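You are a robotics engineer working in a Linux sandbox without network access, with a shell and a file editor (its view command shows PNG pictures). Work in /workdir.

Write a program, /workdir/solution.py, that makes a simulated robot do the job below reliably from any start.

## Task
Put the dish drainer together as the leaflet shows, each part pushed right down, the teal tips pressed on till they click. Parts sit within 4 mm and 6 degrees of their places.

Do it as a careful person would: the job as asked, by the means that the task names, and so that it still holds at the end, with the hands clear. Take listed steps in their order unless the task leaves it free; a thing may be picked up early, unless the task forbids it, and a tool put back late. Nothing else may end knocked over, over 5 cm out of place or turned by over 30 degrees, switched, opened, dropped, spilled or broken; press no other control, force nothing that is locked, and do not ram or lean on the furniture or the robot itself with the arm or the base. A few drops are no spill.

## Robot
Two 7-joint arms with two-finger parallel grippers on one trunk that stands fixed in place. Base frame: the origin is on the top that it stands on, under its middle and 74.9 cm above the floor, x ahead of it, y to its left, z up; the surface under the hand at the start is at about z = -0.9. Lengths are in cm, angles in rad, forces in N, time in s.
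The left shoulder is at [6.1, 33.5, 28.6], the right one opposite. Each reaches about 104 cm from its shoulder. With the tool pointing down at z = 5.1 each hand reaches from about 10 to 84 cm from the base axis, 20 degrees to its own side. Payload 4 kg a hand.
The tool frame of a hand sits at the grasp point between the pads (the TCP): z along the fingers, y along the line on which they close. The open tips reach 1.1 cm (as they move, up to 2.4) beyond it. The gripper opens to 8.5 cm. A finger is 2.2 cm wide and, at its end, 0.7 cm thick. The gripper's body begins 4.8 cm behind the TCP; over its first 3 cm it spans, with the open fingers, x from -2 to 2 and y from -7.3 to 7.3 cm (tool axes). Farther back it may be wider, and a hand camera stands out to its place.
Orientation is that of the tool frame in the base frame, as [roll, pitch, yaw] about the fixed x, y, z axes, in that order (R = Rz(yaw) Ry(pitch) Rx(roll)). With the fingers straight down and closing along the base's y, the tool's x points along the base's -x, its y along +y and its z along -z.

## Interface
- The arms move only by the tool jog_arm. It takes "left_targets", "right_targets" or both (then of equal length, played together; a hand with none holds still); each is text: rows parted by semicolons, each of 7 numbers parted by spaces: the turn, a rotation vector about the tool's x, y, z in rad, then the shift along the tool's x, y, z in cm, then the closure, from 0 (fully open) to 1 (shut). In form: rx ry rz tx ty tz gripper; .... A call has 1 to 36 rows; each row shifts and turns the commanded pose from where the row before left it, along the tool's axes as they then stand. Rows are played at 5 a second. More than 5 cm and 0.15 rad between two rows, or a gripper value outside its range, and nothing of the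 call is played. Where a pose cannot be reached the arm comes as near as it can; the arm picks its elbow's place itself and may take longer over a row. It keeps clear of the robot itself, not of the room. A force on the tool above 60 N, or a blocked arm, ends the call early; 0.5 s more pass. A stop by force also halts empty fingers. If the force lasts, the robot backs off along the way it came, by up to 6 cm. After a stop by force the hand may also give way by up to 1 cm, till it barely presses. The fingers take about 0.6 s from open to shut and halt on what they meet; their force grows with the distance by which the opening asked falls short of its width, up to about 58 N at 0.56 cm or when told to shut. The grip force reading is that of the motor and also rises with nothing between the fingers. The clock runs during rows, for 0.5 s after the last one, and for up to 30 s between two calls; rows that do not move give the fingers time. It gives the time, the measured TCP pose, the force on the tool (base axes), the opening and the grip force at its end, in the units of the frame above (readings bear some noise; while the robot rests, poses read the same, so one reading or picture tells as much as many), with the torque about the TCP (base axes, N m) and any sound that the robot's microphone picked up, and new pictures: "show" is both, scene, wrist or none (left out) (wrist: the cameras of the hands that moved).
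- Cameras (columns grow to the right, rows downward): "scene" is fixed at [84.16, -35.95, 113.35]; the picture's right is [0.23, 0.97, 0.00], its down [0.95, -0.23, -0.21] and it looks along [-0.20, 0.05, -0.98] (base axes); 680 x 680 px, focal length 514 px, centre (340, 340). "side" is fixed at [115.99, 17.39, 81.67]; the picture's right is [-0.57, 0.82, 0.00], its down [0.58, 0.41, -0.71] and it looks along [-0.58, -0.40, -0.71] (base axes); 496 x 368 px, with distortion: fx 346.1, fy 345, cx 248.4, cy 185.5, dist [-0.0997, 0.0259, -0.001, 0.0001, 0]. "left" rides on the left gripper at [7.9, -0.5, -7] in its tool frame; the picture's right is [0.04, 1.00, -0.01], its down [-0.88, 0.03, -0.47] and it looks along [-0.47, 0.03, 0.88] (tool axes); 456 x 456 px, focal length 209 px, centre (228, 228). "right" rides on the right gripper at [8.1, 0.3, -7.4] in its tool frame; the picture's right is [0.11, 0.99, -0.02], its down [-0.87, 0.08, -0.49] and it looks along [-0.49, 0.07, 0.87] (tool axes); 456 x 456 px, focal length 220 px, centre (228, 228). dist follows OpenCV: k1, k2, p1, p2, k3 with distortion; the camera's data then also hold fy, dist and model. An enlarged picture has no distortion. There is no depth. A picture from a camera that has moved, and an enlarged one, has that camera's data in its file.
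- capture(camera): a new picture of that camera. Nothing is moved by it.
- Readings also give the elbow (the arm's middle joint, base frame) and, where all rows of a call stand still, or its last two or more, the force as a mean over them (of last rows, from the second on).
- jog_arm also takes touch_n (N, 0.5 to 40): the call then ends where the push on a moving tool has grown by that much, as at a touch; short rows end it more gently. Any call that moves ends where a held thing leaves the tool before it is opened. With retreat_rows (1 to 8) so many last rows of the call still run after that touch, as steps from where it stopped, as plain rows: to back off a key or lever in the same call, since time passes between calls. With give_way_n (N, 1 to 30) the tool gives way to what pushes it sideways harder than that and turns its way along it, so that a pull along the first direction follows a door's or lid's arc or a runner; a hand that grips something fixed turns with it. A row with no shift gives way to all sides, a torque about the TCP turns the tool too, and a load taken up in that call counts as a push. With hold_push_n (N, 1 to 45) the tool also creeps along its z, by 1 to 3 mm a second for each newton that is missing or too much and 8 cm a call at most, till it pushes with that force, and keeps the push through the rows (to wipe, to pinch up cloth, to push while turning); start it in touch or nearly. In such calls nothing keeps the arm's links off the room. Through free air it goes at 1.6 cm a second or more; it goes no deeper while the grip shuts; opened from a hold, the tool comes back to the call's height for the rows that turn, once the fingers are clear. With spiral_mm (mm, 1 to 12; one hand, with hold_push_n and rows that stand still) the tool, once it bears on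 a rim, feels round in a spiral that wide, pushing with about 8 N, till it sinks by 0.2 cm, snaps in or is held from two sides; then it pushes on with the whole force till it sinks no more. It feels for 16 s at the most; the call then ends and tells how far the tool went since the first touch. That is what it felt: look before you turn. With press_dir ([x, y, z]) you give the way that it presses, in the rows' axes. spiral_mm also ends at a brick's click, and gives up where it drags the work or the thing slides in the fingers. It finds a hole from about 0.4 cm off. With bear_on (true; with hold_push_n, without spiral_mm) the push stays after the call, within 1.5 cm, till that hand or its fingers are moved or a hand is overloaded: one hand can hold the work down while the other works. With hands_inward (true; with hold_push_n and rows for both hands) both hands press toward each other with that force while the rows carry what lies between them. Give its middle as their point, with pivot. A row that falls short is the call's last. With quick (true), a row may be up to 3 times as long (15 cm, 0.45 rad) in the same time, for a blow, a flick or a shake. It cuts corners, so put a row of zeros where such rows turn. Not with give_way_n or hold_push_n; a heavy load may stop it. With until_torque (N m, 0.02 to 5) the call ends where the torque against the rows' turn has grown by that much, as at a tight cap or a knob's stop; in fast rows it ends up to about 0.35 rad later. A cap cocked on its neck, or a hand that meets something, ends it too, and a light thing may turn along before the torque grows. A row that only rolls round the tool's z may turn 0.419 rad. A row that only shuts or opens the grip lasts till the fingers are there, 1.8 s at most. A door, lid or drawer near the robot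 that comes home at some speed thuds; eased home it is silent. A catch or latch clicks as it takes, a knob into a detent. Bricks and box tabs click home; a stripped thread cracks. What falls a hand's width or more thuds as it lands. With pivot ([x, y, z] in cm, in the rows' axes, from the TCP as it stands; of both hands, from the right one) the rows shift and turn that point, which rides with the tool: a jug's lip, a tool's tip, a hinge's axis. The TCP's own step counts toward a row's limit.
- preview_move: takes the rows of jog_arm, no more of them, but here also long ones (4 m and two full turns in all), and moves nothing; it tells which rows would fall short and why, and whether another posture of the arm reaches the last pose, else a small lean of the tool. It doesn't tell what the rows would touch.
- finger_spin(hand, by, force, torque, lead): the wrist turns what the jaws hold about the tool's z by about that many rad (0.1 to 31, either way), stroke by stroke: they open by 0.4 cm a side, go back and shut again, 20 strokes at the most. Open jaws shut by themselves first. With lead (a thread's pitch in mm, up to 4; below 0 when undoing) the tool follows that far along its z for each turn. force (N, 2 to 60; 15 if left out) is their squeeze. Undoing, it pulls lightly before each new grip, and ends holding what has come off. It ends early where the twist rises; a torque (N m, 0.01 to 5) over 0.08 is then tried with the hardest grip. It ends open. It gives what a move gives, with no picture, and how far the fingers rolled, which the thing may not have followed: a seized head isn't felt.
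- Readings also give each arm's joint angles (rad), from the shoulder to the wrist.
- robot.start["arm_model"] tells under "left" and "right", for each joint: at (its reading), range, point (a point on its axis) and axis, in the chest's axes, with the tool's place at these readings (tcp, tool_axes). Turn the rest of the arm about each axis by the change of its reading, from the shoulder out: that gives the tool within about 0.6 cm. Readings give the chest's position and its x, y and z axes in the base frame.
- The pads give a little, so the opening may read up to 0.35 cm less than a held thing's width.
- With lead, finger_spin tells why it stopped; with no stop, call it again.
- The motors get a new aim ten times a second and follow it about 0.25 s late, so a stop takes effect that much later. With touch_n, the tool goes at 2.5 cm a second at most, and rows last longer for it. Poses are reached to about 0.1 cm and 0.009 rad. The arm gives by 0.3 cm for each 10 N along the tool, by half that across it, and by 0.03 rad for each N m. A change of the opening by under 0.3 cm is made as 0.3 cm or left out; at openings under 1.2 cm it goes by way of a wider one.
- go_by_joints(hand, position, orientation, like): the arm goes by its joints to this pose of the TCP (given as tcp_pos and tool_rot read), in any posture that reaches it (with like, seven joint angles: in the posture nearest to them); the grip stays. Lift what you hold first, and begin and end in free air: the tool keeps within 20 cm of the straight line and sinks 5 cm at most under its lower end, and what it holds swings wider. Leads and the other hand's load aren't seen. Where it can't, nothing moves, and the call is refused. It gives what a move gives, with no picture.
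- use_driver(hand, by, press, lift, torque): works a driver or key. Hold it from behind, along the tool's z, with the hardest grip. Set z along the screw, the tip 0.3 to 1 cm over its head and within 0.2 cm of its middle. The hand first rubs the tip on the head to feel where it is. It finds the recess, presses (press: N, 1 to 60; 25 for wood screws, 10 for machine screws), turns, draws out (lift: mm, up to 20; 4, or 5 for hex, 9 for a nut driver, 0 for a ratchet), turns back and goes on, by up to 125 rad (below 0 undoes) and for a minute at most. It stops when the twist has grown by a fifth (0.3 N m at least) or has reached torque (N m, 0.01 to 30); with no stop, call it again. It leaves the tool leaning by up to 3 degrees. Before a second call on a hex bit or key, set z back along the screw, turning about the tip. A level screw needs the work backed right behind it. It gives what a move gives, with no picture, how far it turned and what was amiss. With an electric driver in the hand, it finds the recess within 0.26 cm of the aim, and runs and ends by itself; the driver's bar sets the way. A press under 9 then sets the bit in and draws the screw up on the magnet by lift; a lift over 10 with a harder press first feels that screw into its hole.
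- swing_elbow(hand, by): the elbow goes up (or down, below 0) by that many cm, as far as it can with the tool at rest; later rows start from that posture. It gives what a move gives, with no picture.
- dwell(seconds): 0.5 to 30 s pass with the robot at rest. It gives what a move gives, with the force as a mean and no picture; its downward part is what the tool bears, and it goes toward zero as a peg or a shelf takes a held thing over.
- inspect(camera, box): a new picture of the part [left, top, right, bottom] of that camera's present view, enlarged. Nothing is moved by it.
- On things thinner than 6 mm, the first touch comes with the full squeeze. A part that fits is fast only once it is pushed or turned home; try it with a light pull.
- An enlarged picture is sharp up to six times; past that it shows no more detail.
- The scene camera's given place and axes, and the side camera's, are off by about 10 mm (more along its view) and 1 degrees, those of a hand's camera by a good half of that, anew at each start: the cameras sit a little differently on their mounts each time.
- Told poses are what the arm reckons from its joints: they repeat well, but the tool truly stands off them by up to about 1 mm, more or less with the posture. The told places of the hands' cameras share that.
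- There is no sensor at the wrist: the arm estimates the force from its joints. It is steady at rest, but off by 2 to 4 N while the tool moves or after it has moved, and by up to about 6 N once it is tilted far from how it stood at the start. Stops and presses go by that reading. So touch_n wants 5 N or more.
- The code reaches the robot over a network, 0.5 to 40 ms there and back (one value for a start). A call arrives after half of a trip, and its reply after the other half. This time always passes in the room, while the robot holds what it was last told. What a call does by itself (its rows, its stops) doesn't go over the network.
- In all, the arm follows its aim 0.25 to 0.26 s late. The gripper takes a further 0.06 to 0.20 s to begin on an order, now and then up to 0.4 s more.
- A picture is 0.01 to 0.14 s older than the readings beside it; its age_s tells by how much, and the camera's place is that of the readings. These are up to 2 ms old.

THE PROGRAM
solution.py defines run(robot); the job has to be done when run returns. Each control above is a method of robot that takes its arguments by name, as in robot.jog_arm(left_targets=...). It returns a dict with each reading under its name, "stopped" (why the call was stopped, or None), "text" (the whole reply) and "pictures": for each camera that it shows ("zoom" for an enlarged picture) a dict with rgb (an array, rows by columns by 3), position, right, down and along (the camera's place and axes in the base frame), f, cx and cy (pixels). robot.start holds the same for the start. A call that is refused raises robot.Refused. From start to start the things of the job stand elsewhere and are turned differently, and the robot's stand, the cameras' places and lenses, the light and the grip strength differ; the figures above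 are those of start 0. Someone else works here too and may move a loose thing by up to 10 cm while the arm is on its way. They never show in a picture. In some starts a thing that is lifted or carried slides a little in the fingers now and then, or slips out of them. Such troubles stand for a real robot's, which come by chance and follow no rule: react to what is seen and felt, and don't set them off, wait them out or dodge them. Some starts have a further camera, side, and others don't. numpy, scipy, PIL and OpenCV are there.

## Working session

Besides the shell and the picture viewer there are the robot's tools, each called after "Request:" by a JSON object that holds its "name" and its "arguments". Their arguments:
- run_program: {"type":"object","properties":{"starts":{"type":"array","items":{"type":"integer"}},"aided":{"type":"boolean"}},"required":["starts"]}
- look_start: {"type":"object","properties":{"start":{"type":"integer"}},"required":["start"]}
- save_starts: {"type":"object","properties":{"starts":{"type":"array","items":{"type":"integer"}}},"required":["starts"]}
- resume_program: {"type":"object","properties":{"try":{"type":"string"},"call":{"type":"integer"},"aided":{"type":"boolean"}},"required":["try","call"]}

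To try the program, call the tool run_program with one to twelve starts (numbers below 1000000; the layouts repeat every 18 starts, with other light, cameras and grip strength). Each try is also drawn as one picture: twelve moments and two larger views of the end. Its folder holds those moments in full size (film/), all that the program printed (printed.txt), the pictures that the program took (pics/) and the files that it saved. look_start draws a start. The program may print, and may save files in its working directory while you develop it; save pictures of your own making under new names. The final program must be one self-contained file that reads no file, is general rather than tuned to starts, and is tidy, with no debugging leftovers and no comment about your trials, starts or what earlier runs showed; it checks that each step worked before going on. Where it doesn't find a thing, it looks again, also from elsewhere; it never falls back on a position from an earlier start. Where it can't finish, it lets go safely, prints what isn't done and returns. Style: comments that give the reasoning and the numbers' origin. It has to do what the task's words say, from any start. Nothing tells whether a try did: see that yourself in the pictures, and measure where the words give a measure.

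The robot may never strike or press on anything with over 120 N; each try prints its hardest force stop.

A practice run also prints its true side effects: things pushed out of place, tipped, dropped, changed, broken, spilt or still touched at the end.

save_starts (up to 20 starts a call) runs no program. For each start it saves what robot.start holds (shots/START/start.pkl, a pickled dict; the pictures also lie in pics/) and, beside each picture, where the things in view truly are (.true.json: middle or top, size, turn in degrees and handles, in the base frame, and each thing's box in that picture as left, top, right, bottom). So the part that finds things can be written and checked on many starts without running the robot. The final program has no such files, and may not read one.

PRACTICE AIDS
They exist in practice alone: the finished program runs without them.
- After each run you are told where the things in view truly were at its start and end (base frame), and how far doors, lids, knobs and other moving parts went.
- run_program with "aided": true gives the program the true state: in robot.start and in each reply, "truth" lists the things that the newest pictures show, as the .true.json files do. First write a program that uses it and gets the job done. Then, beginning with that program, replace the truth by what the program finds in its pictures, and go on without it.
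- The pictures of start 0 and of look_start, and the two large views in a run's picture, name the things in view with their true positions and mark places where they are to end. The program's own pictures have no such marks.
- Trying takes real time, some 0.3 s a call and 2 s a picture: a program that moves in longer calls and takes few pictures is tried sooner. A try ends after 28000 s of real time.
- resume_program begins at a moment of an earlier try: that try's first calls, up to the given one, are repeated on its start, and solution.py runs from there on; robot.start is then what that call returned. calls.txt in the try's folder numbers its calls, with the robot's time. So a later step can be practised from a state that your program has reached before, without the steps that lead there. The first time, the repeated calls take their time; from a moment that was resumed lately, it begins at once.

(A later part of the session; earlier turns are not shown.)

```bash
cd /workdir && cat src/d_scene.py src/e_search.py
```

```text
# --------------------------------------------------------------------------
# What is believed about the table, and how pictures correct it.
# --------------------------------------------------------------------------

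FROM_GUESS = [0.6, 0.5, 0.4, 0.3, 0.2, 0.1]     # edge search ranges, round by round
FROM_NEAR = [0.3, 0.2, 0.12, 0.08]


def leeway(across, up, tilt, yaw, pivot=None):
    """How far a pose may be off: six deviations, in the axes of a pivot given relative to the thing."""
    return np.array([across, across, up, tilt, tilt, yaw]), np.eye(4) if pivot is None else pivot


def evidence(share, count):
    """How much a fit speaks for a pose: edges found count for it, edges missed against it."""
    return count * (share - 0.5)


class Scene:
    """The things found so far, the kit's scale and the cameras' calibration."""

    def __init__(self):
        self.things, self.places = [], leaflet()
        self.scale = 1.0
        self.clutter = {}   # for each side, balls in what has been seen on the table besides the kit
        self.mounts = {camera: np.eye(4) for camera in ("left", "right")}
        self.brackets = {}  # each hand camera's told pose in its tool frame

    def all(self, *kinds):
        return [thing for thing in self.things if thing.kind in kinds]

    @property
    def base(self):
        return self.all("base")[0]

    @property
    def table(self):
        return self.base.frame[2, 3]

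    def loose(self, *kinds):
        return [part for part in self.all(*kinds or KIT) if not part.place and not part.hand]

    def besides(self, thing):
        return [other for other in self.things if other is not thing and not other.hand]

    def middle(self, kind):
        """A part's middle, as a pose in its own frame."""
        return pose((0, 0, HEIGHT[kind] * self.scale / 2))

    def centre(self, part):
        return (part.frame @ self.middle(part.kind))[:3, 3]

    def floor(self, points):
        """The height of the table, or of a tray's or the base's floor, under each point."""
        heights = np.full(len(points), self.table)
        for flat in self.all(*FLAT_KINDS):
            half = self.shape(flat).half[0]
            heights[(abs(apply(inverse(flat.frame), points)[:, :2]) < half[:2]).all(1)] += 2 * half[2]
        return heights

    def above_floor(self, thing):
        balls = self.balls([thing], 0.4)
        return (balls[:, 2] - balls[:, 3] - self.floor(balls[:, :3])).min()

    def leaflet_top(self, points):
        """How high the leaflet may stand at each point.

        It is propped up between the robot and the base, 42 cm wide, and leans back by 30 degrees
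        to a height of 26 cm. The bounds leave it 8 cm of play to either side.
        """
        back, aside = (self.base.frame[:2, 3] - points[:, :2]).T
        return self.table + np.minimum(np.minimum(1.75 * (back - 9), 26), 6 * (34 - abs(aside)))

    def put(self, thing, frame, staying=()):
        """Give a thing a new pose; the base takes its fitted parts along."""
        for part in self.things:
            if part.place and thing in self.all("base") and part not in staying:
                part.frame = frame @ inverse(thing.frame) @ part.frame
        thing.frame = pose(frame[:3, 3], turn_of(frame))     # or rounding errors would compound from fit to fit

    def balls(self, things, step):
        return np.concatenate([np.zeros((0, 4))] + [self.shape(thing).skin(step) for thing in things])

    def overlap(self, thing):
        """The share of a thing that would lie within other things; but a tip may have a peg in it."""
        others = Shape.joined([self.shape(t) for t in self.besides(thing) if (thing.kind, t.kind) != ("tip", "peg")])
        balls = self.balls([thing], 1.0)
        return np.mean(others.distance(balls[:, :3]) < np.maximum(0.3 * balls[:, 3], balls[:, 3] - 0.3))

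    def supported(self, thing):
        """Whether a thing rests on the table or on another; the parts drawn on the leaflet hang in the air."""
        others, balls = Shape.joined([self.shape(t) for t in self.besides(thing)]), self.balls([thing], 1.0)
        return (np.minimum(others.distance(balls[:, :3]), balls[:, 2] - self.table) - balls[:, 3]).min() < 0.9

    def hand(self, side, opening):
        return hand_shape(opening, self.brackets[side] @ self.mounts[side])

    @staticmethod
    def frame_in(thing, view):
        return view.tools[thing.hand] @ thing.frame if thing.hand else thing.frame

    def shape(self, thing, frame=None):
        scale = 1.0 if thing.kind == "pads" else self.scale
        return SHAPES[thing.kind].at(thing.frame if frame is None else frame, scale)

    def edges(self, thing, view):
        shapes = [self.shape(t, self.frame_in(t, view)) for t in [thing] + [t for t in self.things if t is not thing]]
        step = max(5 * view.pixel_at(shapes[0].centre), 0.15)
        return Edges(shapes[0], shapes[1:] + [view.robot] * (thing.kind != "pads"), view.eye, step, view)

    def fit(self, free, views, reaches, sway=0.0, mount=None, scale=False, hunt=()):
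        """Move things until their edges lie on those in the views (robust least squares).

        free maps each thing to its leeway, or to None if it only serves as a reference.
        reaches are the distances, round by round, out to which edges are sought.
        sway lets each camera station but the first shift by about that much: the arms'
        own reckoning is off by a millimetre. mount is (camera, deviations), to calibrate it.
        The things in hunt are first tried all over their leeway.
        Returns for each thing the share of its edges that were found, and their number.
        """
        deviations = {thing: spec[0] for thing, spec in free.items() if spec}
        if sway:
            deviations.update({view.station: np.repeat([sway, sway / 100], 3) for view in views
                               if mount or view.station != views[0].station})
        if mount:
            deviations["mount"] = mount[1]
        if scale:
            deviations["scale"] = np.full(6, 0.03)
        column = {key: slice(6 * i, 6 * i + 6) for i, key in enumerate(deviations)}
        prior = np.concatenate([[], *deviations.values()]) ** -2.0
        total = np.zeros(len(prior))
        # A camera's corrections count from its told pose, a thing's from where it was believed to be.
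        so_far = {view.station: view.shift for view in views} | ({"mount": self.mounts[mount[0]]} if mount else {})
        for key in so_far.keys() & column.keys():
            total[column[key]] = np.r_[so_far[key][:3, 3], turn_of(so_far[key])]

        def advance(key, step):
            """Apply a step to one of the unknowns: the scale, a mount, a thing or a station."""
            total[column[key]] += step
            move = pose(*step.reshape(2, 3))
            if key == "scale":
                self.scale *= 1 + step[0]
            elif key == "mount":
                self.mounts[mount[0]] = self.mounts[mount[0]] @ move
            elif key in free:
                self.put(key, key.frame @ about(free[key][1], move), free)
            for view in views:
                if view.station == key:
                    view.shift = view.shift @ move

        for thing in hunt:
            advance(thing, self.best_step(thing, free[thing], views))
        for reach in reaches:
            matrix, vector = np.diag(prior), -prior * total
            for view, (thing, spec) in itertools.product(views, free.items()):
                edges = self.edges(thing, view)
                if len(edges) < 6:
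                    continue
                miss, clear = edges.measure(reach)
                # Neighbouring points err alike, so a picture counts as 40 points at most.
                weight = (clear / (1 + (miss / (0.3 * reach + 0.5 * view.pixel_at(edges.place))) ** 2)
                          / (0.01 + 0.1 * reach) ** 2 / max(1, len(edges) / 40))
                slope = np.zeros((len(edges), len(prior)))
                frame = self.frame_in(thing, view)
                if spec:
                    slope[:, column[thing]] = edges.slope(frame @ spec[1])
                if view.station in column:
                    slope[:, column[view.station]] = -edges.slope(view.frame)
                if mount and view.camera == mount[0]:
                    slope[:, column["mount"]] = -edges.slope(view.frame)
                if scale and spec:
                    slope[:, column["scale"].start] = ((edges.place - frame[:3, 3]) * edges.out).sum(1)
                matrix += slope.T @ (slope * weight[:, None])
                vector += slope.T @ (miss * weight)
            steps = np.linalg.solve(matrix, vector)
            for key, part in column.items():
                advance(key, steps[part])
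        return {thing: self.match(thing, views) for thing in free}

    def best_step(self, thing, spec, views, reach=2.0, cell=0.04):
        """The shift and turn within a leeway that puts most of a thing's edges on clear ones.

        Glints and shadows add false edges, on which a plain fit can catch. So many steps are
        drawn at random, and the best of them are scattered afresh ever more narrowly.
        """
        grid = np.arange(-reach, reach, cell)
        slopes, clears = [np.zeros((1, 6))], [np.zeros((1, len(grid)))]
        for view in views:
            edges = self.edges(thing, view)
            if len(edges):
                offsets, contrast = edges.scan(reach + 0.1)
                contrast = np.maximum(contrast[:, np.searchsorted(offsets, grid - (offsets[1] - offsets[0]) / 2)], 0)
                slopes.append(edges.slope(self.frame_in(thing, view) @ spec[1]))
                clears.append(contrast ** 2 / (contrast ** 2 + edges.faint ** 2))
        every = 1 + sum(map(len, slopes)) // 400
        slope, clear = np.concatenate(slopes)[::every], np.concatenate(clears)[::every]
        random, steps = np.random.default_rng(0), np.zeros((50, 6))
        for scatter, blur in ((1, 0.15), (0.35, 0.1), (0.15, 0.06)):
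            steps = np.r_[steps, steps.repeat(40, 0) + random.normal(0, scatter, (2000, 6)) * spec[0]]
            table = ndimage.gaussian_filter1d(ndimage.maximum_filter1d(clear, 3), blur / cell)
            cells = np.clip(np.round((steps @ slope.T + reach) / cell).astype(int), 0, len(grid) - 1)
            score = table[np.arange(len(slope)), cells].mean(1) - 0.005 * ((steps / spec[0]) ** 2).sum(1)
            steps = steps[np.argsort(-score)[:50]]
        return steps[0]

    def locate(self, thing, spec, views):
        """Hunt for one thing and fit it. Returns the share of its edges found, and their number."""
        return self.fit({thing: spec}, views, FROM_NEAR, hunt=[thing])[thing]

    def match(self, thing, views):
        """The share of a thing's edges that the views show within a millimetre, and their number."""
        found = [np.zeros(0)]
        for view in views:
            edges = self.edges(thing, view)
            if len(edges):
                miss, clear = edges.measure(0.2)
                shown = (clear > 0.4) & (abs(miss) < max(0.1, 0.8 * view.pixel_at(edges.place)))
                found.append(shown[~edges.rim] if thing.hand else shown)    # rims fade in the hand's shadow
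        found = np.concatenate(found)
        return found.sum() / max(len(found), 1), len(found)


# --------------------------------------------------------------------------
# Finding things from scratch. The views are laid onto level planes, and each
# thing's outline is tried there at every place and yaw. The edge fit above then
# refines the best guesses and tells the true ones from the false.
# --------------------------------------------------------------------------

CELL, DIRECTIONS = 0.2, 16      # the planes' grid (half a wire's radius), and edge directions told apart


class Planes:
    """Level slices through what some views show round a middle, out to a half size."""

    def __init__(self, views, middle, half):
        self.views, self.cache = views, {}
        self.corner = np.asarray(middle[:2], float) - half
        self.size = tuple(int(v) for v in np.broadcast_to(2 * np.asarray(half) / CELL, 2))

    def holds(self, point):
        return (abs((point[:2] - self.corner) / CELL / self.size - 0.5) < 0.5).all()

    def slice(self, feature, height):
        """An array [y, x]: the mean log blue, or how far from dark or teal the least such view is.

        A point inside a dark part looks dark from everywhere, so the last two carve out the parts
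        wherever most of the camera stations see them.
        """
        layers, seen = [], collections.defaultdict(bool)
        for view in self.views:
            lens = np.array([[view.f, 0, view.middle[0] - 0.5], [0, view.f, view.middle[1] - 0.5], [0, 0, 1]])
            plane = np.array([[CELL, 0, self.corner[0]], [0, CELL, self.corner[1]], [0, 0, height], [0, 0, 1]])
            red, green, blue = np.moveaxis(view.log_rgb, 2, 0)
            image = red - green if feature == "teal" else red if feature == "dark" else blue
            layers.append(cv2.warpPerspective(image, lens @ inverse(view.frame)[:3] @ plane, self.size,
                                              flags=cv2.INTER_LINEAR | cv2.WARP_INVERSE_MAP, borderValue=np.nan))
            seen[view.station] |= np.isfinite(layers[-1])
        if feature != "blue":
            return np.where(2 * sum(seen.values()) > len(seen), np.fmax.reduce(layers), np.float32("nan"))
        count = np.isfinite(layers).sum(0)
        return np.where(count > 0, np.nansum(layers, 0) / np.maximum(count, 1), np.nan).astype(np.float32)

    def edge_maps(self, feature, height):
        """For each direction, how clearly the slice rises that way near each second cell (0 to 1)."""
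        key = feature, round(height, 1)
        if key not in self.cache:
            layer = self.slice(*key)
            rise = np.nan_to_num([cv2.Sobel(layer, -1, 1, 0), cv2.Sobel(layer, -1, 0, 1)]) / 4
            size = np.hypot(*rise) + 1e-6
            clear = size ** 2 / (size ** 2 + (0.06 if feature == "blue" else 0.15) ** 2)
            maps = []
            for angle in np.arange(DIRECTIONS, dtype=np.float32) * 2 * np.pi / DIRECTIONS:
                agree = np.maximum((rise[0] * np.cos(angle) + rise[1] * np.sin(angle)) / size - 0.7, 0) / 0.3
                maps.append(cv2.dilate(clear * agree, np.ones((3, 3)))[::2, ::2])
            # Print and grain rise every way; taking off the mean leaves them no credit.
            self.cache[key] = np.array(maps) - np.mean(maps, 0)
        return self.cache[key]

    def guesses(self, feature, points, ways, yaws, count):
        """The best (score, pose) for an outline given as points and the ways in which the slice rises."""
        pad = int(length(points[:, :2]).max() / (2 * CELL)) + 2
        maps = {z: np.pad(self.edge_maps(feature, z), ((0, 0), (pad, pad), (pad, pad))) for z in set(points[:, 2])}
        rows, columns = np.array(maps[points[0, 2]].shape[1:]) - 2 * pad
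        scores = np.zeros((len(yaws), rows, columns), np.float32)
        for i, yaw in enumerate(yaws):
            cells = np.round(apply(turned(z=yaw), points)[:, :2] / (2 * CELL)).astype(int) + pad
            bins = np.round((np.arctan2(ways[:, 1], ways[:, 0]) + yaw) * DIRECTIONS / (2 * np.pi)).astype(int)
            for (x, y), z, direction in zip(cells, points[:, 2], bins % DIRECTIONS):
                scores[i] += maps[z][direction, y:y + rows, x:x + columns]
        best = scores.max(0) / len(points)
        peaks = np.argwhere(best == ndimage.maximum_filter(best, 5))
        peaks = peaks[np.argsort(-best[tuple(peaks.T)])[:count]]
        return [(best[y, x], pose((*self.corner + np.array([x, y]) * 2 * CELL, 0), (0, 0, yaws[scores[:, y, x].argmax()])))
                for y, x in peaks]

    def flat_guesses(self, kind, scale, table, yaws=np.arange(0, 2 * np.pi, 0.03), count=1):
        """Guesses for the base or a tray, by the rims and holes that show from above."""
        edges = Edges(SHAPES[kind].at(pose((0, 0, table)), scale), [], 500 * UP, 1.3)
        points = np.c_[edges.place[:, :2], edges.place[:, 2].round(1)]
        found = self.guesses("blue", points, edges.out * edges.sign[:, None], yaws, count)
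        return [(score, raised(frame, table)) for score, frame in found]

    def standing_guesses(self, kind, scale, floor):
        """Guesses for a part that stands upright on a floor, by its cross-sections at a few heights."""
        solid_holder = Shape.of([box((-2.8, -4.5, 0), (2.8, 4.5, HEIGHT["holder"]), TEAL)])
        shape = (solid_holder if kind == "holder" else SHAPES[kind]).at(pose((0, 0, floor)), scale)
        height = HEIGHT[kind] * scale
        levels = floor + (np.array([height / 2]) if kind == "tip" else np.arange(height - 0.4, 2.5, -2.0))
        _, place, tangent, off_face, _ = shape.outline(500 * UP, 0.5)
        ways = unit(np.cross(tangent, UP))
        ways *= np.sign((ways * off_face).sum(1))[:, None]
        points = np.concatenate([np.c_[place[:, :2], np.full(len(place), z)] for z in levels])
        ways = np.tile(ways, (len(levels), 1))
        on_rim = (shape.distance(points - 0.12 * ways) < 0) & (shape.distance(points + 0.3 * ways) > 0.2)
        yaws = [0.0] if kind in ROUND_KINDS else np.arange(0, np.pi, 0.07)
        found = self.guesses("teal" if kind in TEAL_KINDS else "dark", points[on_rim], ways[on_rim], yaws, 40)
        return [raised(frame, floor) for score, frame in found if score > 0.15]

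    def strays(self, kind, scene):
        """A grid [x, y, z], 2 cells fine: 1 in unknown things of a part's colour, -1 in known things."""
        heights = scene.table + np.arange(-1, 36) * 2 * CELL
        teal = np.clip((-0.12 - np.nan_to_num([self.slice("teal", z) for z in heights])) / 0.25, 0, 1)
        if kind in TEAL_KINDS:
            grid = teal
        else:   # Black is what is darker than its surroundings, and not much wider than the part.
            disc = cv2.getStructuringElement(cv2.MORPH_ELLIPSE, (41, 41) if kind == "divider" else (13, 13))
            dark = np.array([self.slice("dark", z) for z in heights])
            dark = np.array([cv2.morphologyEx(layer, cv2.MORPH_BLACKHAT, disc)
                             for layer in np.nan_to_num(dark, nan=np.nanmedian(dark))])
            grid = dark ** 2 / (dark ** 2 + 0.4 ** 2) * (1 - teal)
        grid = ndimage.maximum_filter(grid, (1, 3, 3))[:, ::2, ::2].T.copy()
        origin = np.append(self.corner, heights[0])
        cells = origin + np.moveaxis(np.indices(grid.shape), 0, -1) * 2 * CELL
        for thing in scene.things:
            near = (length(cells - thing.frame[:3, 3]) < (19 if thing.kind in FLAT_KINDS else 12)) & (not thing.hand)
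            near &= cells[..., 2] < scene.shape(thing).corners()[:, 2].max() + 1
            gap = np.concatenate([scene.shape(thing).distance(part) for part in np.array_split(cells[near], 20)])
            halo = -0.1 if thing.kind in FLAT_KINDS else 0.5     # the views carve a known part out too large
            grid[near] = np.minimum(grid[near], np.select([gap < -0.1, gap < halo], [-1, 0], 1))
        grid[..., 0] = -1
        return origin, grid

    def fallen_guesses(self, kind, scene, count):
        """Guesses for a part in any pose, by how well it fills what no known thing accounts for.

        Many poses are thrown at such cells, half of them level, and the best climb uphill at random.
        """
        origin, grid = self.strays(kind, scene)
        seeds = origin + np.argwhere(grid > 0.5) * 2 * CELL
        if not len(seeds):
            return []
        random, throws = np.random.default_rng(0), 200_000
        from_middle = inverse(scene.middle(kind))
        core = random.permutation(SHAPES[kind].at(from_middle, scene.scale).skin(0.8))[:40, :3]

        def placed(turns, middles):
            return core @ turns.as_matrix().transpose(0, 2, 1) + middles[:, None]

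        def fill(turns, middles):
            cells = (placed(turns, middles) - origin) / (2 * CELL)
            # Views from above leave heights vague; of equal poses the lowest is the likeliest.
            return ndimage.map_coordinates(grid, cells.T, order=1, cval=-1).mean(0) - 0.015 * (middles[:, 2] - scene.table)

        angles = Rotation.from_quat(random.normal(size=(throws, 4))).as_euler("xyz")
        angles[::2, :2] = np.round(angles[::2, :2] / (np.pi / 2)) * np.pi / 2
        turns = Rotation.from_euler("xyz", angles)
        middles = random.choice(seeds, throws) - turns.apply(random.choice(core, throws))
        # The best of each 4 cm square, or one large stain would draw them all.
        order = np.argsort(-fill(turns, middles))[:throws // 10]
        squares = middles[order, :2] // 4 @ [1, 1000]
        best = np.concatenate([order[squares == square][:150:3] for square in np.unique(squares)])
        turns, middles = turns[best], middles[best]
        scores = fill(turns, middles)
        for stride in np.geomspace(1, 0.1, 150):
            new_turns = Rotation.from_rotvec(random.normal(0, 0.2 * stride, middles.shape)) * turns
            new_middles = middles + random.normal(0, 0.6 * stride, middles.shape)
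            new_scores = fill(new_turns, new_middles)
            better = (new_scores > scores)[:, None]
            turns = Rotation.from_quat(np.where(better, new_turns.as_quat(), turns.as_quat()))
            middles, scores = np.where(better, new_middles, middles), np.maximum(scores, new_scores)
        points, chosen = placed(turns, middles), []
        for i in np.argsort(-scores):
            rivals = [k for k in chosen if length((middles[k] - middles[i])[:2]) < 4]
            if len(chosen) < count and len(rivals) < (2 if kind == "tip" else 4) and scores[i] > 0.25 and all(
                    length(points[i][:, None] - points[k]).min(1).max() > (2.5 if kind == "holder" else 1.3) for k in rivals):
                chosen.append(i)
        D("   guesses", kind, scores[chosen].round(2))
        return [pose(middles[i], turns[i].as_matrix()) @ from_middle for i in chosen]
```

```bash
cd /workdir && cat src/f_robot.py
```

```text
# --------------------------------------------------------------------------
# The robot: arms, paths and cameras.
# --------------------------------------------------------------------------

WIDE = 8.5              # the gripper's full opening
UPPER_ARM, FOREARM, WRIST_TO_TCP = 42.1, 31.4, 30.95    # from the arm model
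ARM_FOLD, ARM_REACH = 27.0, 71.0    # shoulder to wrist, 2.5 cm short of what the elbow allows
JOINT_STIFFNESS = np.array([860.0] * 4 + [370.0] * 3)   # N m / rad, from how the tool gives under a push
AXIAL_GIVE = 0.03       # cm / N along the tool, as stated for the robot
TOUCH = 9.0             # N; the force reading is off by up to 4 N either way in motion
ROW_SHIFT, ROW_TURN, ROWS_A_CALL = 4.5, 0.14, 36    # a little under jog_arm's limits


class Trouble(Exception):
    """A step did not go as planned."""


class OutOfReach(Trouble):
    """An arm fell short of a pose in its present posture."""


def pointing_down(place, yaw, lean=0.0, roll=0.0):
    """A tool pose with the camera toward yaw; lean swings the finger tips to the camera's side."""
    return pose(place, (0, 0, yaw)) @ turned(x=np.pi) @ turned(y=lean) @ turned(x=roll)


def upright(tool, height):
    return pointing_down((*tool[:2, 3], height), yaw_of(tool))


class Arm:
    """One arm: what it can reach, and its moves, given as poses in the base frame."""

    def __init__(self, rig, side, model, chest):
        self.rig, self.side = rig, side
        self.zero, self.limits = np.array(model["at"]), np.array(model["range"])
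        self.points = apply(chest, model["point"])
        self.axes = unit(np.array(model["axis"]) @ chest[:3, :3].T)
        self.zero_tool = chest @ pose(model["tcp"], Rotation.from_matrix(np.array(model["tool_axes"]).T).as_matrix())
        self.shoulder = np.append(self.points[0, :2], self.points[1, 2])
        self.asked_opening, self.push = min(self.opening, WIDE), 0.0
        # Rows add to the commanded pose, which is not told. It is kept here as the running
        # mean of the readings, each of which scatters round it by some 0.4 mm.
        self.aim, self.readings_in_aim = self.tool, 1

    def reading(self, name):
        return self.rig.state[f"{self.side}_{name}"]

    @property
    def tool(self):
        return pose(self.reading("tcp_pos"), Rotation.from_euler("xyz", self.reading("tool_rot")).as_matrix())

    @property
    def joints(self):
        return np.array(self.reading("joint angles"))

    @property
    def opening(self):
        return self.reading("gripper_width")

    # ---- Kinematics

    def chain(self, joints):
        """The tool's pose and each joint's point and axis at these angles."""
        frame, points, axes = np.eye(4), [], []
        for point, axis, change in zip(self.points, self.axes, joints - self.zero):
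            points.append(apply(frame, point))
            axes.append(frame[:3, :3] @ axis)
            turn = cv2.Rodrigues(axis * change)[0]
            frame = frame @ pose(point - turn @ point, turn)
        return frame @ self.zero_tool, np.array(points), np.array(axes)

    def slope(self, joints):
        """The tool's pose, and how it shifts (m) and turns for each radian of each joint."""
        tool, points, axes = self.chain(joints)
        return tool, np.r_[np.cross(axes, tool[:3, 3] - points).T / 100, axes.T]

    def bearing(self, place):
        return np.arctan2(*(np.asarray(place)[1::-1] - self.shoulder[1::-1]))

    def twist(self, tool):
        """The camera's yaw off straight outward; the last joint is about mid-range at 0."""
        return wrap(yaw_of(tool) - self.bearing(tool[:3, 3]))

    def stretch(self, tool):
        return length(apply(tool, [0, 0, -WRIST_TO_TCP]) - self.shoulder)

    def reaches(self, tool):
        """Whether no joint is near its end, and the upper arm rises enough to pass over a leaflet."""
        if abs(self.twist(tool)) > 2.6 or length((self.within_reach(tool) - tool)[:3, 3]) > 0.15:
            return False
        joints = self.upright_posture(tool)
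        return joints[1] < 1.2 and (abs(joints[4:]) < self.limits[4:, 1] - 0.15).all()

    def within_reach(self, tool):
        """The pose, shifted level toward or away from the shoulder if the arm needs that."""
        *level, height = apply(tool, [0, 0, -WRIST_TO_TCP]) - self.shoulder
        nearest, farthest = np.sqrt(np.maximum(np.square([ARM_FOLD, ARM_REACH]) - height ** 2, 24 ** 2))
        level, outward = np.array(level), unit(tool[:2, 3] - self.shoulder[:2])
        shift = outward * max(nearest - level @ outward, 0) - unit(level) * max(length(level) - farthest, 0)
        return pose((*shift, 0)) @ tool

    def upright_posture(self, tool):
        """The joint angles for a pose, with the elbow straight up and the forearm least rolled."""
        wrist = apply(tool, [0, 0, -WRIST_TO_TCP])
        span, bearing, links = self.stretch(tool), self.bearing(wrist), np.array([UPPER_ARM, FOREARM])
        corners = np.arccos(np.clip((links ** 2 + span ** 2 - links[::-1] ** 2) / (2 * links * span), -1, 1))
        upper, fore = np.arccos((wrist - self.shoulder)[2] / span) + corners * [-1, 1]      # from the vertical
        hand = turned(y=-fore) @ turned(z=-bearing) @ tool
        roll = wrap(2 * np.arctan2(hand[1, 2], hand[0, 2])) / 2
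        hand, sense = turned(z=-roll) @ hand, np.sign(self.axes[0, 2])     # the arms are mirror images
        return np.array([sense * bearing, upper, 0, fore - upper, -sense * roll,
                         np.arctan2(hand[0, 2], hand[2, 2]), sense * np.arctan2(hand[1, 0], -hand[1, 1])])

    def sag(self, joints):
        """How much higher the elbow could stand with the hand where it is."""
        shoulder, elbow, wrist = self.chain(joints)[1][[1, 3, 5]]
        line = unit(wrist - shoulder)
        spoke = elbow - shoulder - (elbow - shoulder) @ line * line
        return length(spoke) * length(line[:2]) - spoke[2]

    def postures(self, path, joints=None):
        """The joint angles along a path; like the controller, by the least joint motion."""
        joints, out = self.joints if joints is None else joints, []
        for goal in path:
            for _ in range(3):
                tool, slope = self.slope(joints)
                miss = np.r_[(goal[:3, 3] - tool[:3, 3]) / 100, turn_of(goal @ inverse(tool))]
                joints = joints + slope.T @ np.linalg.solve(slope @ slope.T + 1e-5 * np.eye(6), miss)
            out.append(joints)
        return np.array(out)

    def skeleton(self, joints):
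        """Points along the arm, from the shoulder to the finger tips and out to the camera."""
        tool, points, _ = self.chain(joints)
        corners = [points[1], points[3], points[5], tool[:3, 3], apply(tool, [7, 0, -10])]
        return np.concatenate([np.linspace(a, b, 7) for a, b in zip(corners, corners[1:])])

    def path(self, goals, start=None, pace=ROW_SHIFT):
        """Poses one row apart through the goals. Yaw turns the way round that the last joint allows."""
        poses, here = [], self.aim if start is None else start
        for goal in goals:
            spin = (self.twist(goal) + self.bearing(goal[:3, 3])) - (self.twist(here) + self.bearing(here[:3, 3]))
            if abs(wrap(spin)) < 0.2:
                spin = wrap(spin)
            rest = turn_of(inverse(here) @ turned(z=-spin) @ goal)
            shift = goal[:3, 3] - here[:3, 3]
            count = int(np.ceil(max(length(shift) / pace, (abs(spin) + length(rest)) / ROW_TURN, 1e-6)))
            poses += [pose(here[:3, 3] + share * shift, (turned(z=share * spin) @ here @ turned(*share * rest))[:3, :3])
                      for share in np.arange(1, count + 1) / count]
            here = goal
        return poses

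    # ---- Motion

    def play(self, poses, **options):
        """Command the poses, one a row. Returns why that was stopped, or None."""
        steps = [inverse(a) @ b for a, b in zip([self.aim] + poses, poses)]
        rows = [" ".join(f"{v:.5f}" for v in (*turn_of(step), *step[:3, 3], 1 - self.asked_opening / WIDE))
                for step in steps]
        self.aim = poses[-1]
        for first in range(0, len(rows), ROWS_A_CALL):
            targets = {f"{self.side}_targets": "; ".join(rows[first:first + ROWS_A_CALL])}
            stopped = self.rig.call("jog_arm", **targets, **options)["stopped"]
            if stopped:
                self.aim, self.readings_in_aim = self.tool, 0
                return stopped
        return None

    def move(self, *goals, opening=None, pace=ROW_SHIFT, rest=0):
        """Go through free air by the goals, then rest for some rows."""
        if opening is not None:
            self.asked_opening = float(np.clip(opening, 0, WIDE))
        poses = self.path(goals or [self.aim], pace=pace)
        poses += poses[-1:] * rest
        while poses:
            # Left to itself the elbow drifts sideways and down on long turns, so these are broken to raise it.
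            count = next((i for i, joints in enumerate(self.postures(poses)) if i > 5 and self.sag(joints) > 7), len(poses))
            stopped, poses = self.play(poses[:count]), poses[count:]
            miss = inverse(self.aim) @ self.tool
            self.readings_in_aim = 1 if length(miss[:3, 3]) > 0.25 else min(self.readings_in_aim + 1, 6)
            self.aim = self.aim @ pose(miss[:3, 3] / self.readings_in_aim, turn_of(miss) / self.readings_in_aim)
            if stopped:
                raise Trouble(f"the {self.side} arm {stopped}")
            if length(miss[:3, 3]) > 1.5 or length(turn_of(miss)) > 0.06:
                self.aim, self.readings_in_aim = self.tool, 1
                raise OutOfReach(f"the {self.side} arm did not reach its goal")
            if count > 5 and self.sag(self.joints) > 4:
                D("  SWING", self.side, "%.1f" % self.sag(self.joints), self.joints)
                self.rig.call("swing_elbow", hand=self.side, by=self.sag(self.joints))
                D("  swung", "%.1f" % self.sag(self.joints), self.joints, (self.tool - self.aim)[:3, 3])

    def settle(self, goal):
        """After a stop the commanded pose is unknown: read it off, then go to the goal from there."""
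        for _ in range(0 if self.readings_in_aim else 2):
            self.move(goal)

    def lower(self, goal, way=UP, pace=0.5):
        """Come down a line to a goal or to a touch. Returns by how much the tool stays short.

        Friction in the joints can pass for a touch, so only a second stop at the same spot counts.
        """
        short = np.inf
        while stopped := self.play(self.path([goal], pace=pace), touch_n=TOUCH):
            if "blocked" in stopped:
                raise Trouble(f"the {self.side} arm {stopped}")
            last, short = short, (self.tool - goal)[:3, 3] @ way
            self.aim = pose(short * way) @ goal     # a stop leaves the commanded pose on its line
            if short > last - 0.15 or short < 0.1:
                return min(short, last)
        return (self.tool - goal)[:3, 3] @ way

    def bear(self, force):
        """Push straight down with a force for about a second; 0 eases off.

        The joints give like springs, so a plain push would also shove the work sideways by a
        third of the force. The aim is shifted and turned by just what they will give.
        """
        tool, slope = self.slope(self.joints)
        shift, turn = (slope @ (slope[2] / JOINT_STIFFNESS)).reshape(2, 3)
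        shift = (100 * shift + AXIAL_GIVE * tool[2, 2] * tool[:3, 2]) * [1, 1, 0]
        # The push closes about half of its gap in each row, and the rows keep step with it.
        changes = (self.push - force) * np.array([0.4, 0.7, 0.9, 1, 1])
        poses = [pose(self.aim[:3, 3] + by * shift, (turned(*by * turn) @ self.aim)[:3, :3]) for by in changes]
        stopped = self.play(poses, hold_push_n=max(force, 1), press_dir=(-self.aim[2, :3]).tolist())
        self.push = 0 if stopped else force
        self.aim, self.readings_in_aim = raised(self.aim, self.tool[2, 3] - self.aim[2, 3]), 0

    def travel(self, goal, height, **settings):
        """Go up to a height if below it, across with the hand upright, and down to the goal."""
        over = [self.within_reach(upright(end, height)) for end in (self.aim, goal) if end[2, 3] < height - 0.5]
        try:
            self.move(*over, goal, rest=1, **settings)
        except OutOfReach:      # a joint has wound up; going by the joints may sink by 5 cm
            if self.aim[2, 3] < height - 0.5:
                self.unwind(self.within_reach(upright(self.aim, height + 5)))
            self.unwind(self.within_reach(upright(goal, max(height + 5, goal[2, 3]))))
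            self.move(goal, rest=1)

    def grip(self, opening):
        self.asked_opening = float(np.clip(opening, 0, WIDE))
        self.play([self.aim] * 2)

    def unwind(self, tool):
        """Go to a pose by the joints, ending with the elbow up and the wrist untwisted."""
        reply = self.rig.call("go_by_joints", hand=self.side, position=tool[:3, 3].tolist(),
                              orientation=Rotation.from_matrix(tool[:3, :3]).as_euler("xyz").tolist(),
                              like=self.upright_posture(tool).tolist())
        self.aim, self.readings_in_aim = self.tool, 1
        if reply["stopped"]:
            raise Trouble(f"the {self.side} arm stopped: {reply['stopped']}")

    # ---- Looking

    def looking_at(self, target, eye, yaw):
        """The tool pose that puts the camera at eye and has the target clear of the fingers."""
        bracket = self.rig.scene.brackets[self.side]
        way = apply(turned(z=-yaw), unit(np.asarray(target) - eye))
        # The camera itself looks 0.5 rad toward the fingers; the free part of its picture is
        # centred 0.2 rad short of that. Sideways its wide angle covers half of the slant.
        lean = np.clip(np.arctan2(way[0], -way[2]) + 0.3, -0.55, 0.75)
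        tool = pointing_down((0, 0, 0), yaw, lean, 0.5 * np.arcsin(way[1]))
        return pose(eye - apply(tool, bracket[:3, 3])) @ tool


class Rig:
    """The robot with its latest readings."""

    def __init__(self, robot, scene):
        self.robot, self.scene, self.state = robot, scene, dict(robot.start)
        chest = pose(self.state["chest position"])
        self.arms = {side: Arm(self, side, robot.start["arm_model"][side], chest) for side in ("left", "right")}
        self.lenses = {side: View(robot.start["pictures"][side], side, scene.mounts, None, None) for side in self.arms}
        self.last_views = {}
        self.clicks = 0     # how many the microphone has picked up
        for side, arm in self.arms.items():
            scene.brackets[side] = inverse(arm.tool) @ self.lenses[side].told

    def other(self, arm):
        return self.arms["left" if arm.side == "right" else "right"]

    def nearest(self, point):
        """Both arms, the one nearer to a point first."""
        return sorted(self.arms.values(), key=lambda arm: length(point - arm.shoulder))

    def frame_of(self, thing):
        return self.arms[thing.hand].tool @ thing.frame if thing.hand else thing.frame

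    def call(self, name, **arguments):
        """Use one of the robot's controls, and note what it reports."""
        try:
            reply = getattr(self.robot, name)(**arguments)
        except self.robot.Refused as refusal:
            raise Trouble(f"{name} was refused: {refusal}") from refusal
        self.state.update(reply)
        self.clicks += any(sound in str(reply.get("heard")) for sound in ("snap", "click"))
        return reply

    def shape(self):
        """Both arms as they stand, a millimetre stouter, to tell what they hide."""
        shapes = []
        for side, arm in self.arms.items():
            _, points, _ = arm.chain(arm.joints)
            shapes += [self.scene.hand(side, arm.opening).at(arm.tool),
                       Shape.of([rod(points[a], points[b], 6, ROUGH) for a, b in ((1, 3), (3, 5))])]
        whole = Shape.joined(shapes)
        whole.half = whole.half + 0.1
        return whole

    def lens(self, camera):
        """The camera's whole field as it now stands."""
        self.lenses[camera].told = self.arms[camera].tool @ self.scene.brackets[camera]
        return self.lenses[camera]

    def sees(self, camera, point):
        """Whether a point is well within a camera's field, with no part of the robot close before it."""
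        lens = self.lens(camera)
        ring = point + 6 * np.array([[0, 0, 0], [1, 0, 0], [-1, 0, 0], [0, 1, 0], [0, -1, 0], [0, 0, 2]])
        own_hand = self.scene.hand(camera, self.arms[camera].opening).at(self.arms[camera].tool)
        return bool(lens.holds(lens.project(ring), 10).all() and (own_hand.cast(lens.eye, unit(ring - lens.eye))[0] < 0).all())

    def look(self, camera, points=None, margin=1.0, finest=None):
        """Enlarged views that hold the points (or the whole field).

        With finest, the part is split into tiles till a pixel spans no more than that many cm.
        """
        lens = self.lens(camera)
        size = np.array(lens.rgb.shape[1::-1], float)
        low, high, depth = np.zeros(2), size, 50.0
        if points is not None:
            depths = apply(inverse(lens.frame), points)[:, 2]
            if depths.min() < 1:
                return []
            pixels, depth = lens.project(points), np.median(depths)
            low = np.maximum(pixels.min(0) - margin * lens.f / depth, 0)
            high = np.minimum(pixels.max(0) + margin * lens.f / depth, size)
            if (high - low).min() < 4:
                return []
        side = min((high - low).max(), size.min())
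        if finest:
            side /= np.ceil(side * depth / lens.f / size.min() / finest)
        counts = np.ceil((high - low) / side - 0.01).astype(int)
        side = np.clip(side * 1.04, size.max() / 6, size.min())     # sharp up to six times
        views, tools, robot = [], {name: arm.tool for name, arm in self.arms.items()}, self.shape()
        for tile in np.ndindex(*counts):
            corner = np.clip(low + (high - low) * (np.array(tile) + 0.5) / counts - side / 2, 0, size - side)
            reply = self.call("inspect", camera=camera, box=[int(v) for v in (*corner, *corner + side)])
            views.append(View(reply["pictures"]["zoom"], camera, self.scene.mounts, tools, robot))
        last = self.last_views.get(camera)
        for view in views:
            view.station = camera, self.state["t"]
            if last and abs(view.told - last.told).max() < 0.05:    # the arm has not moved, nor has its error
                view.shift = last.shift
            self.last_views[camera] = view
        return views
```

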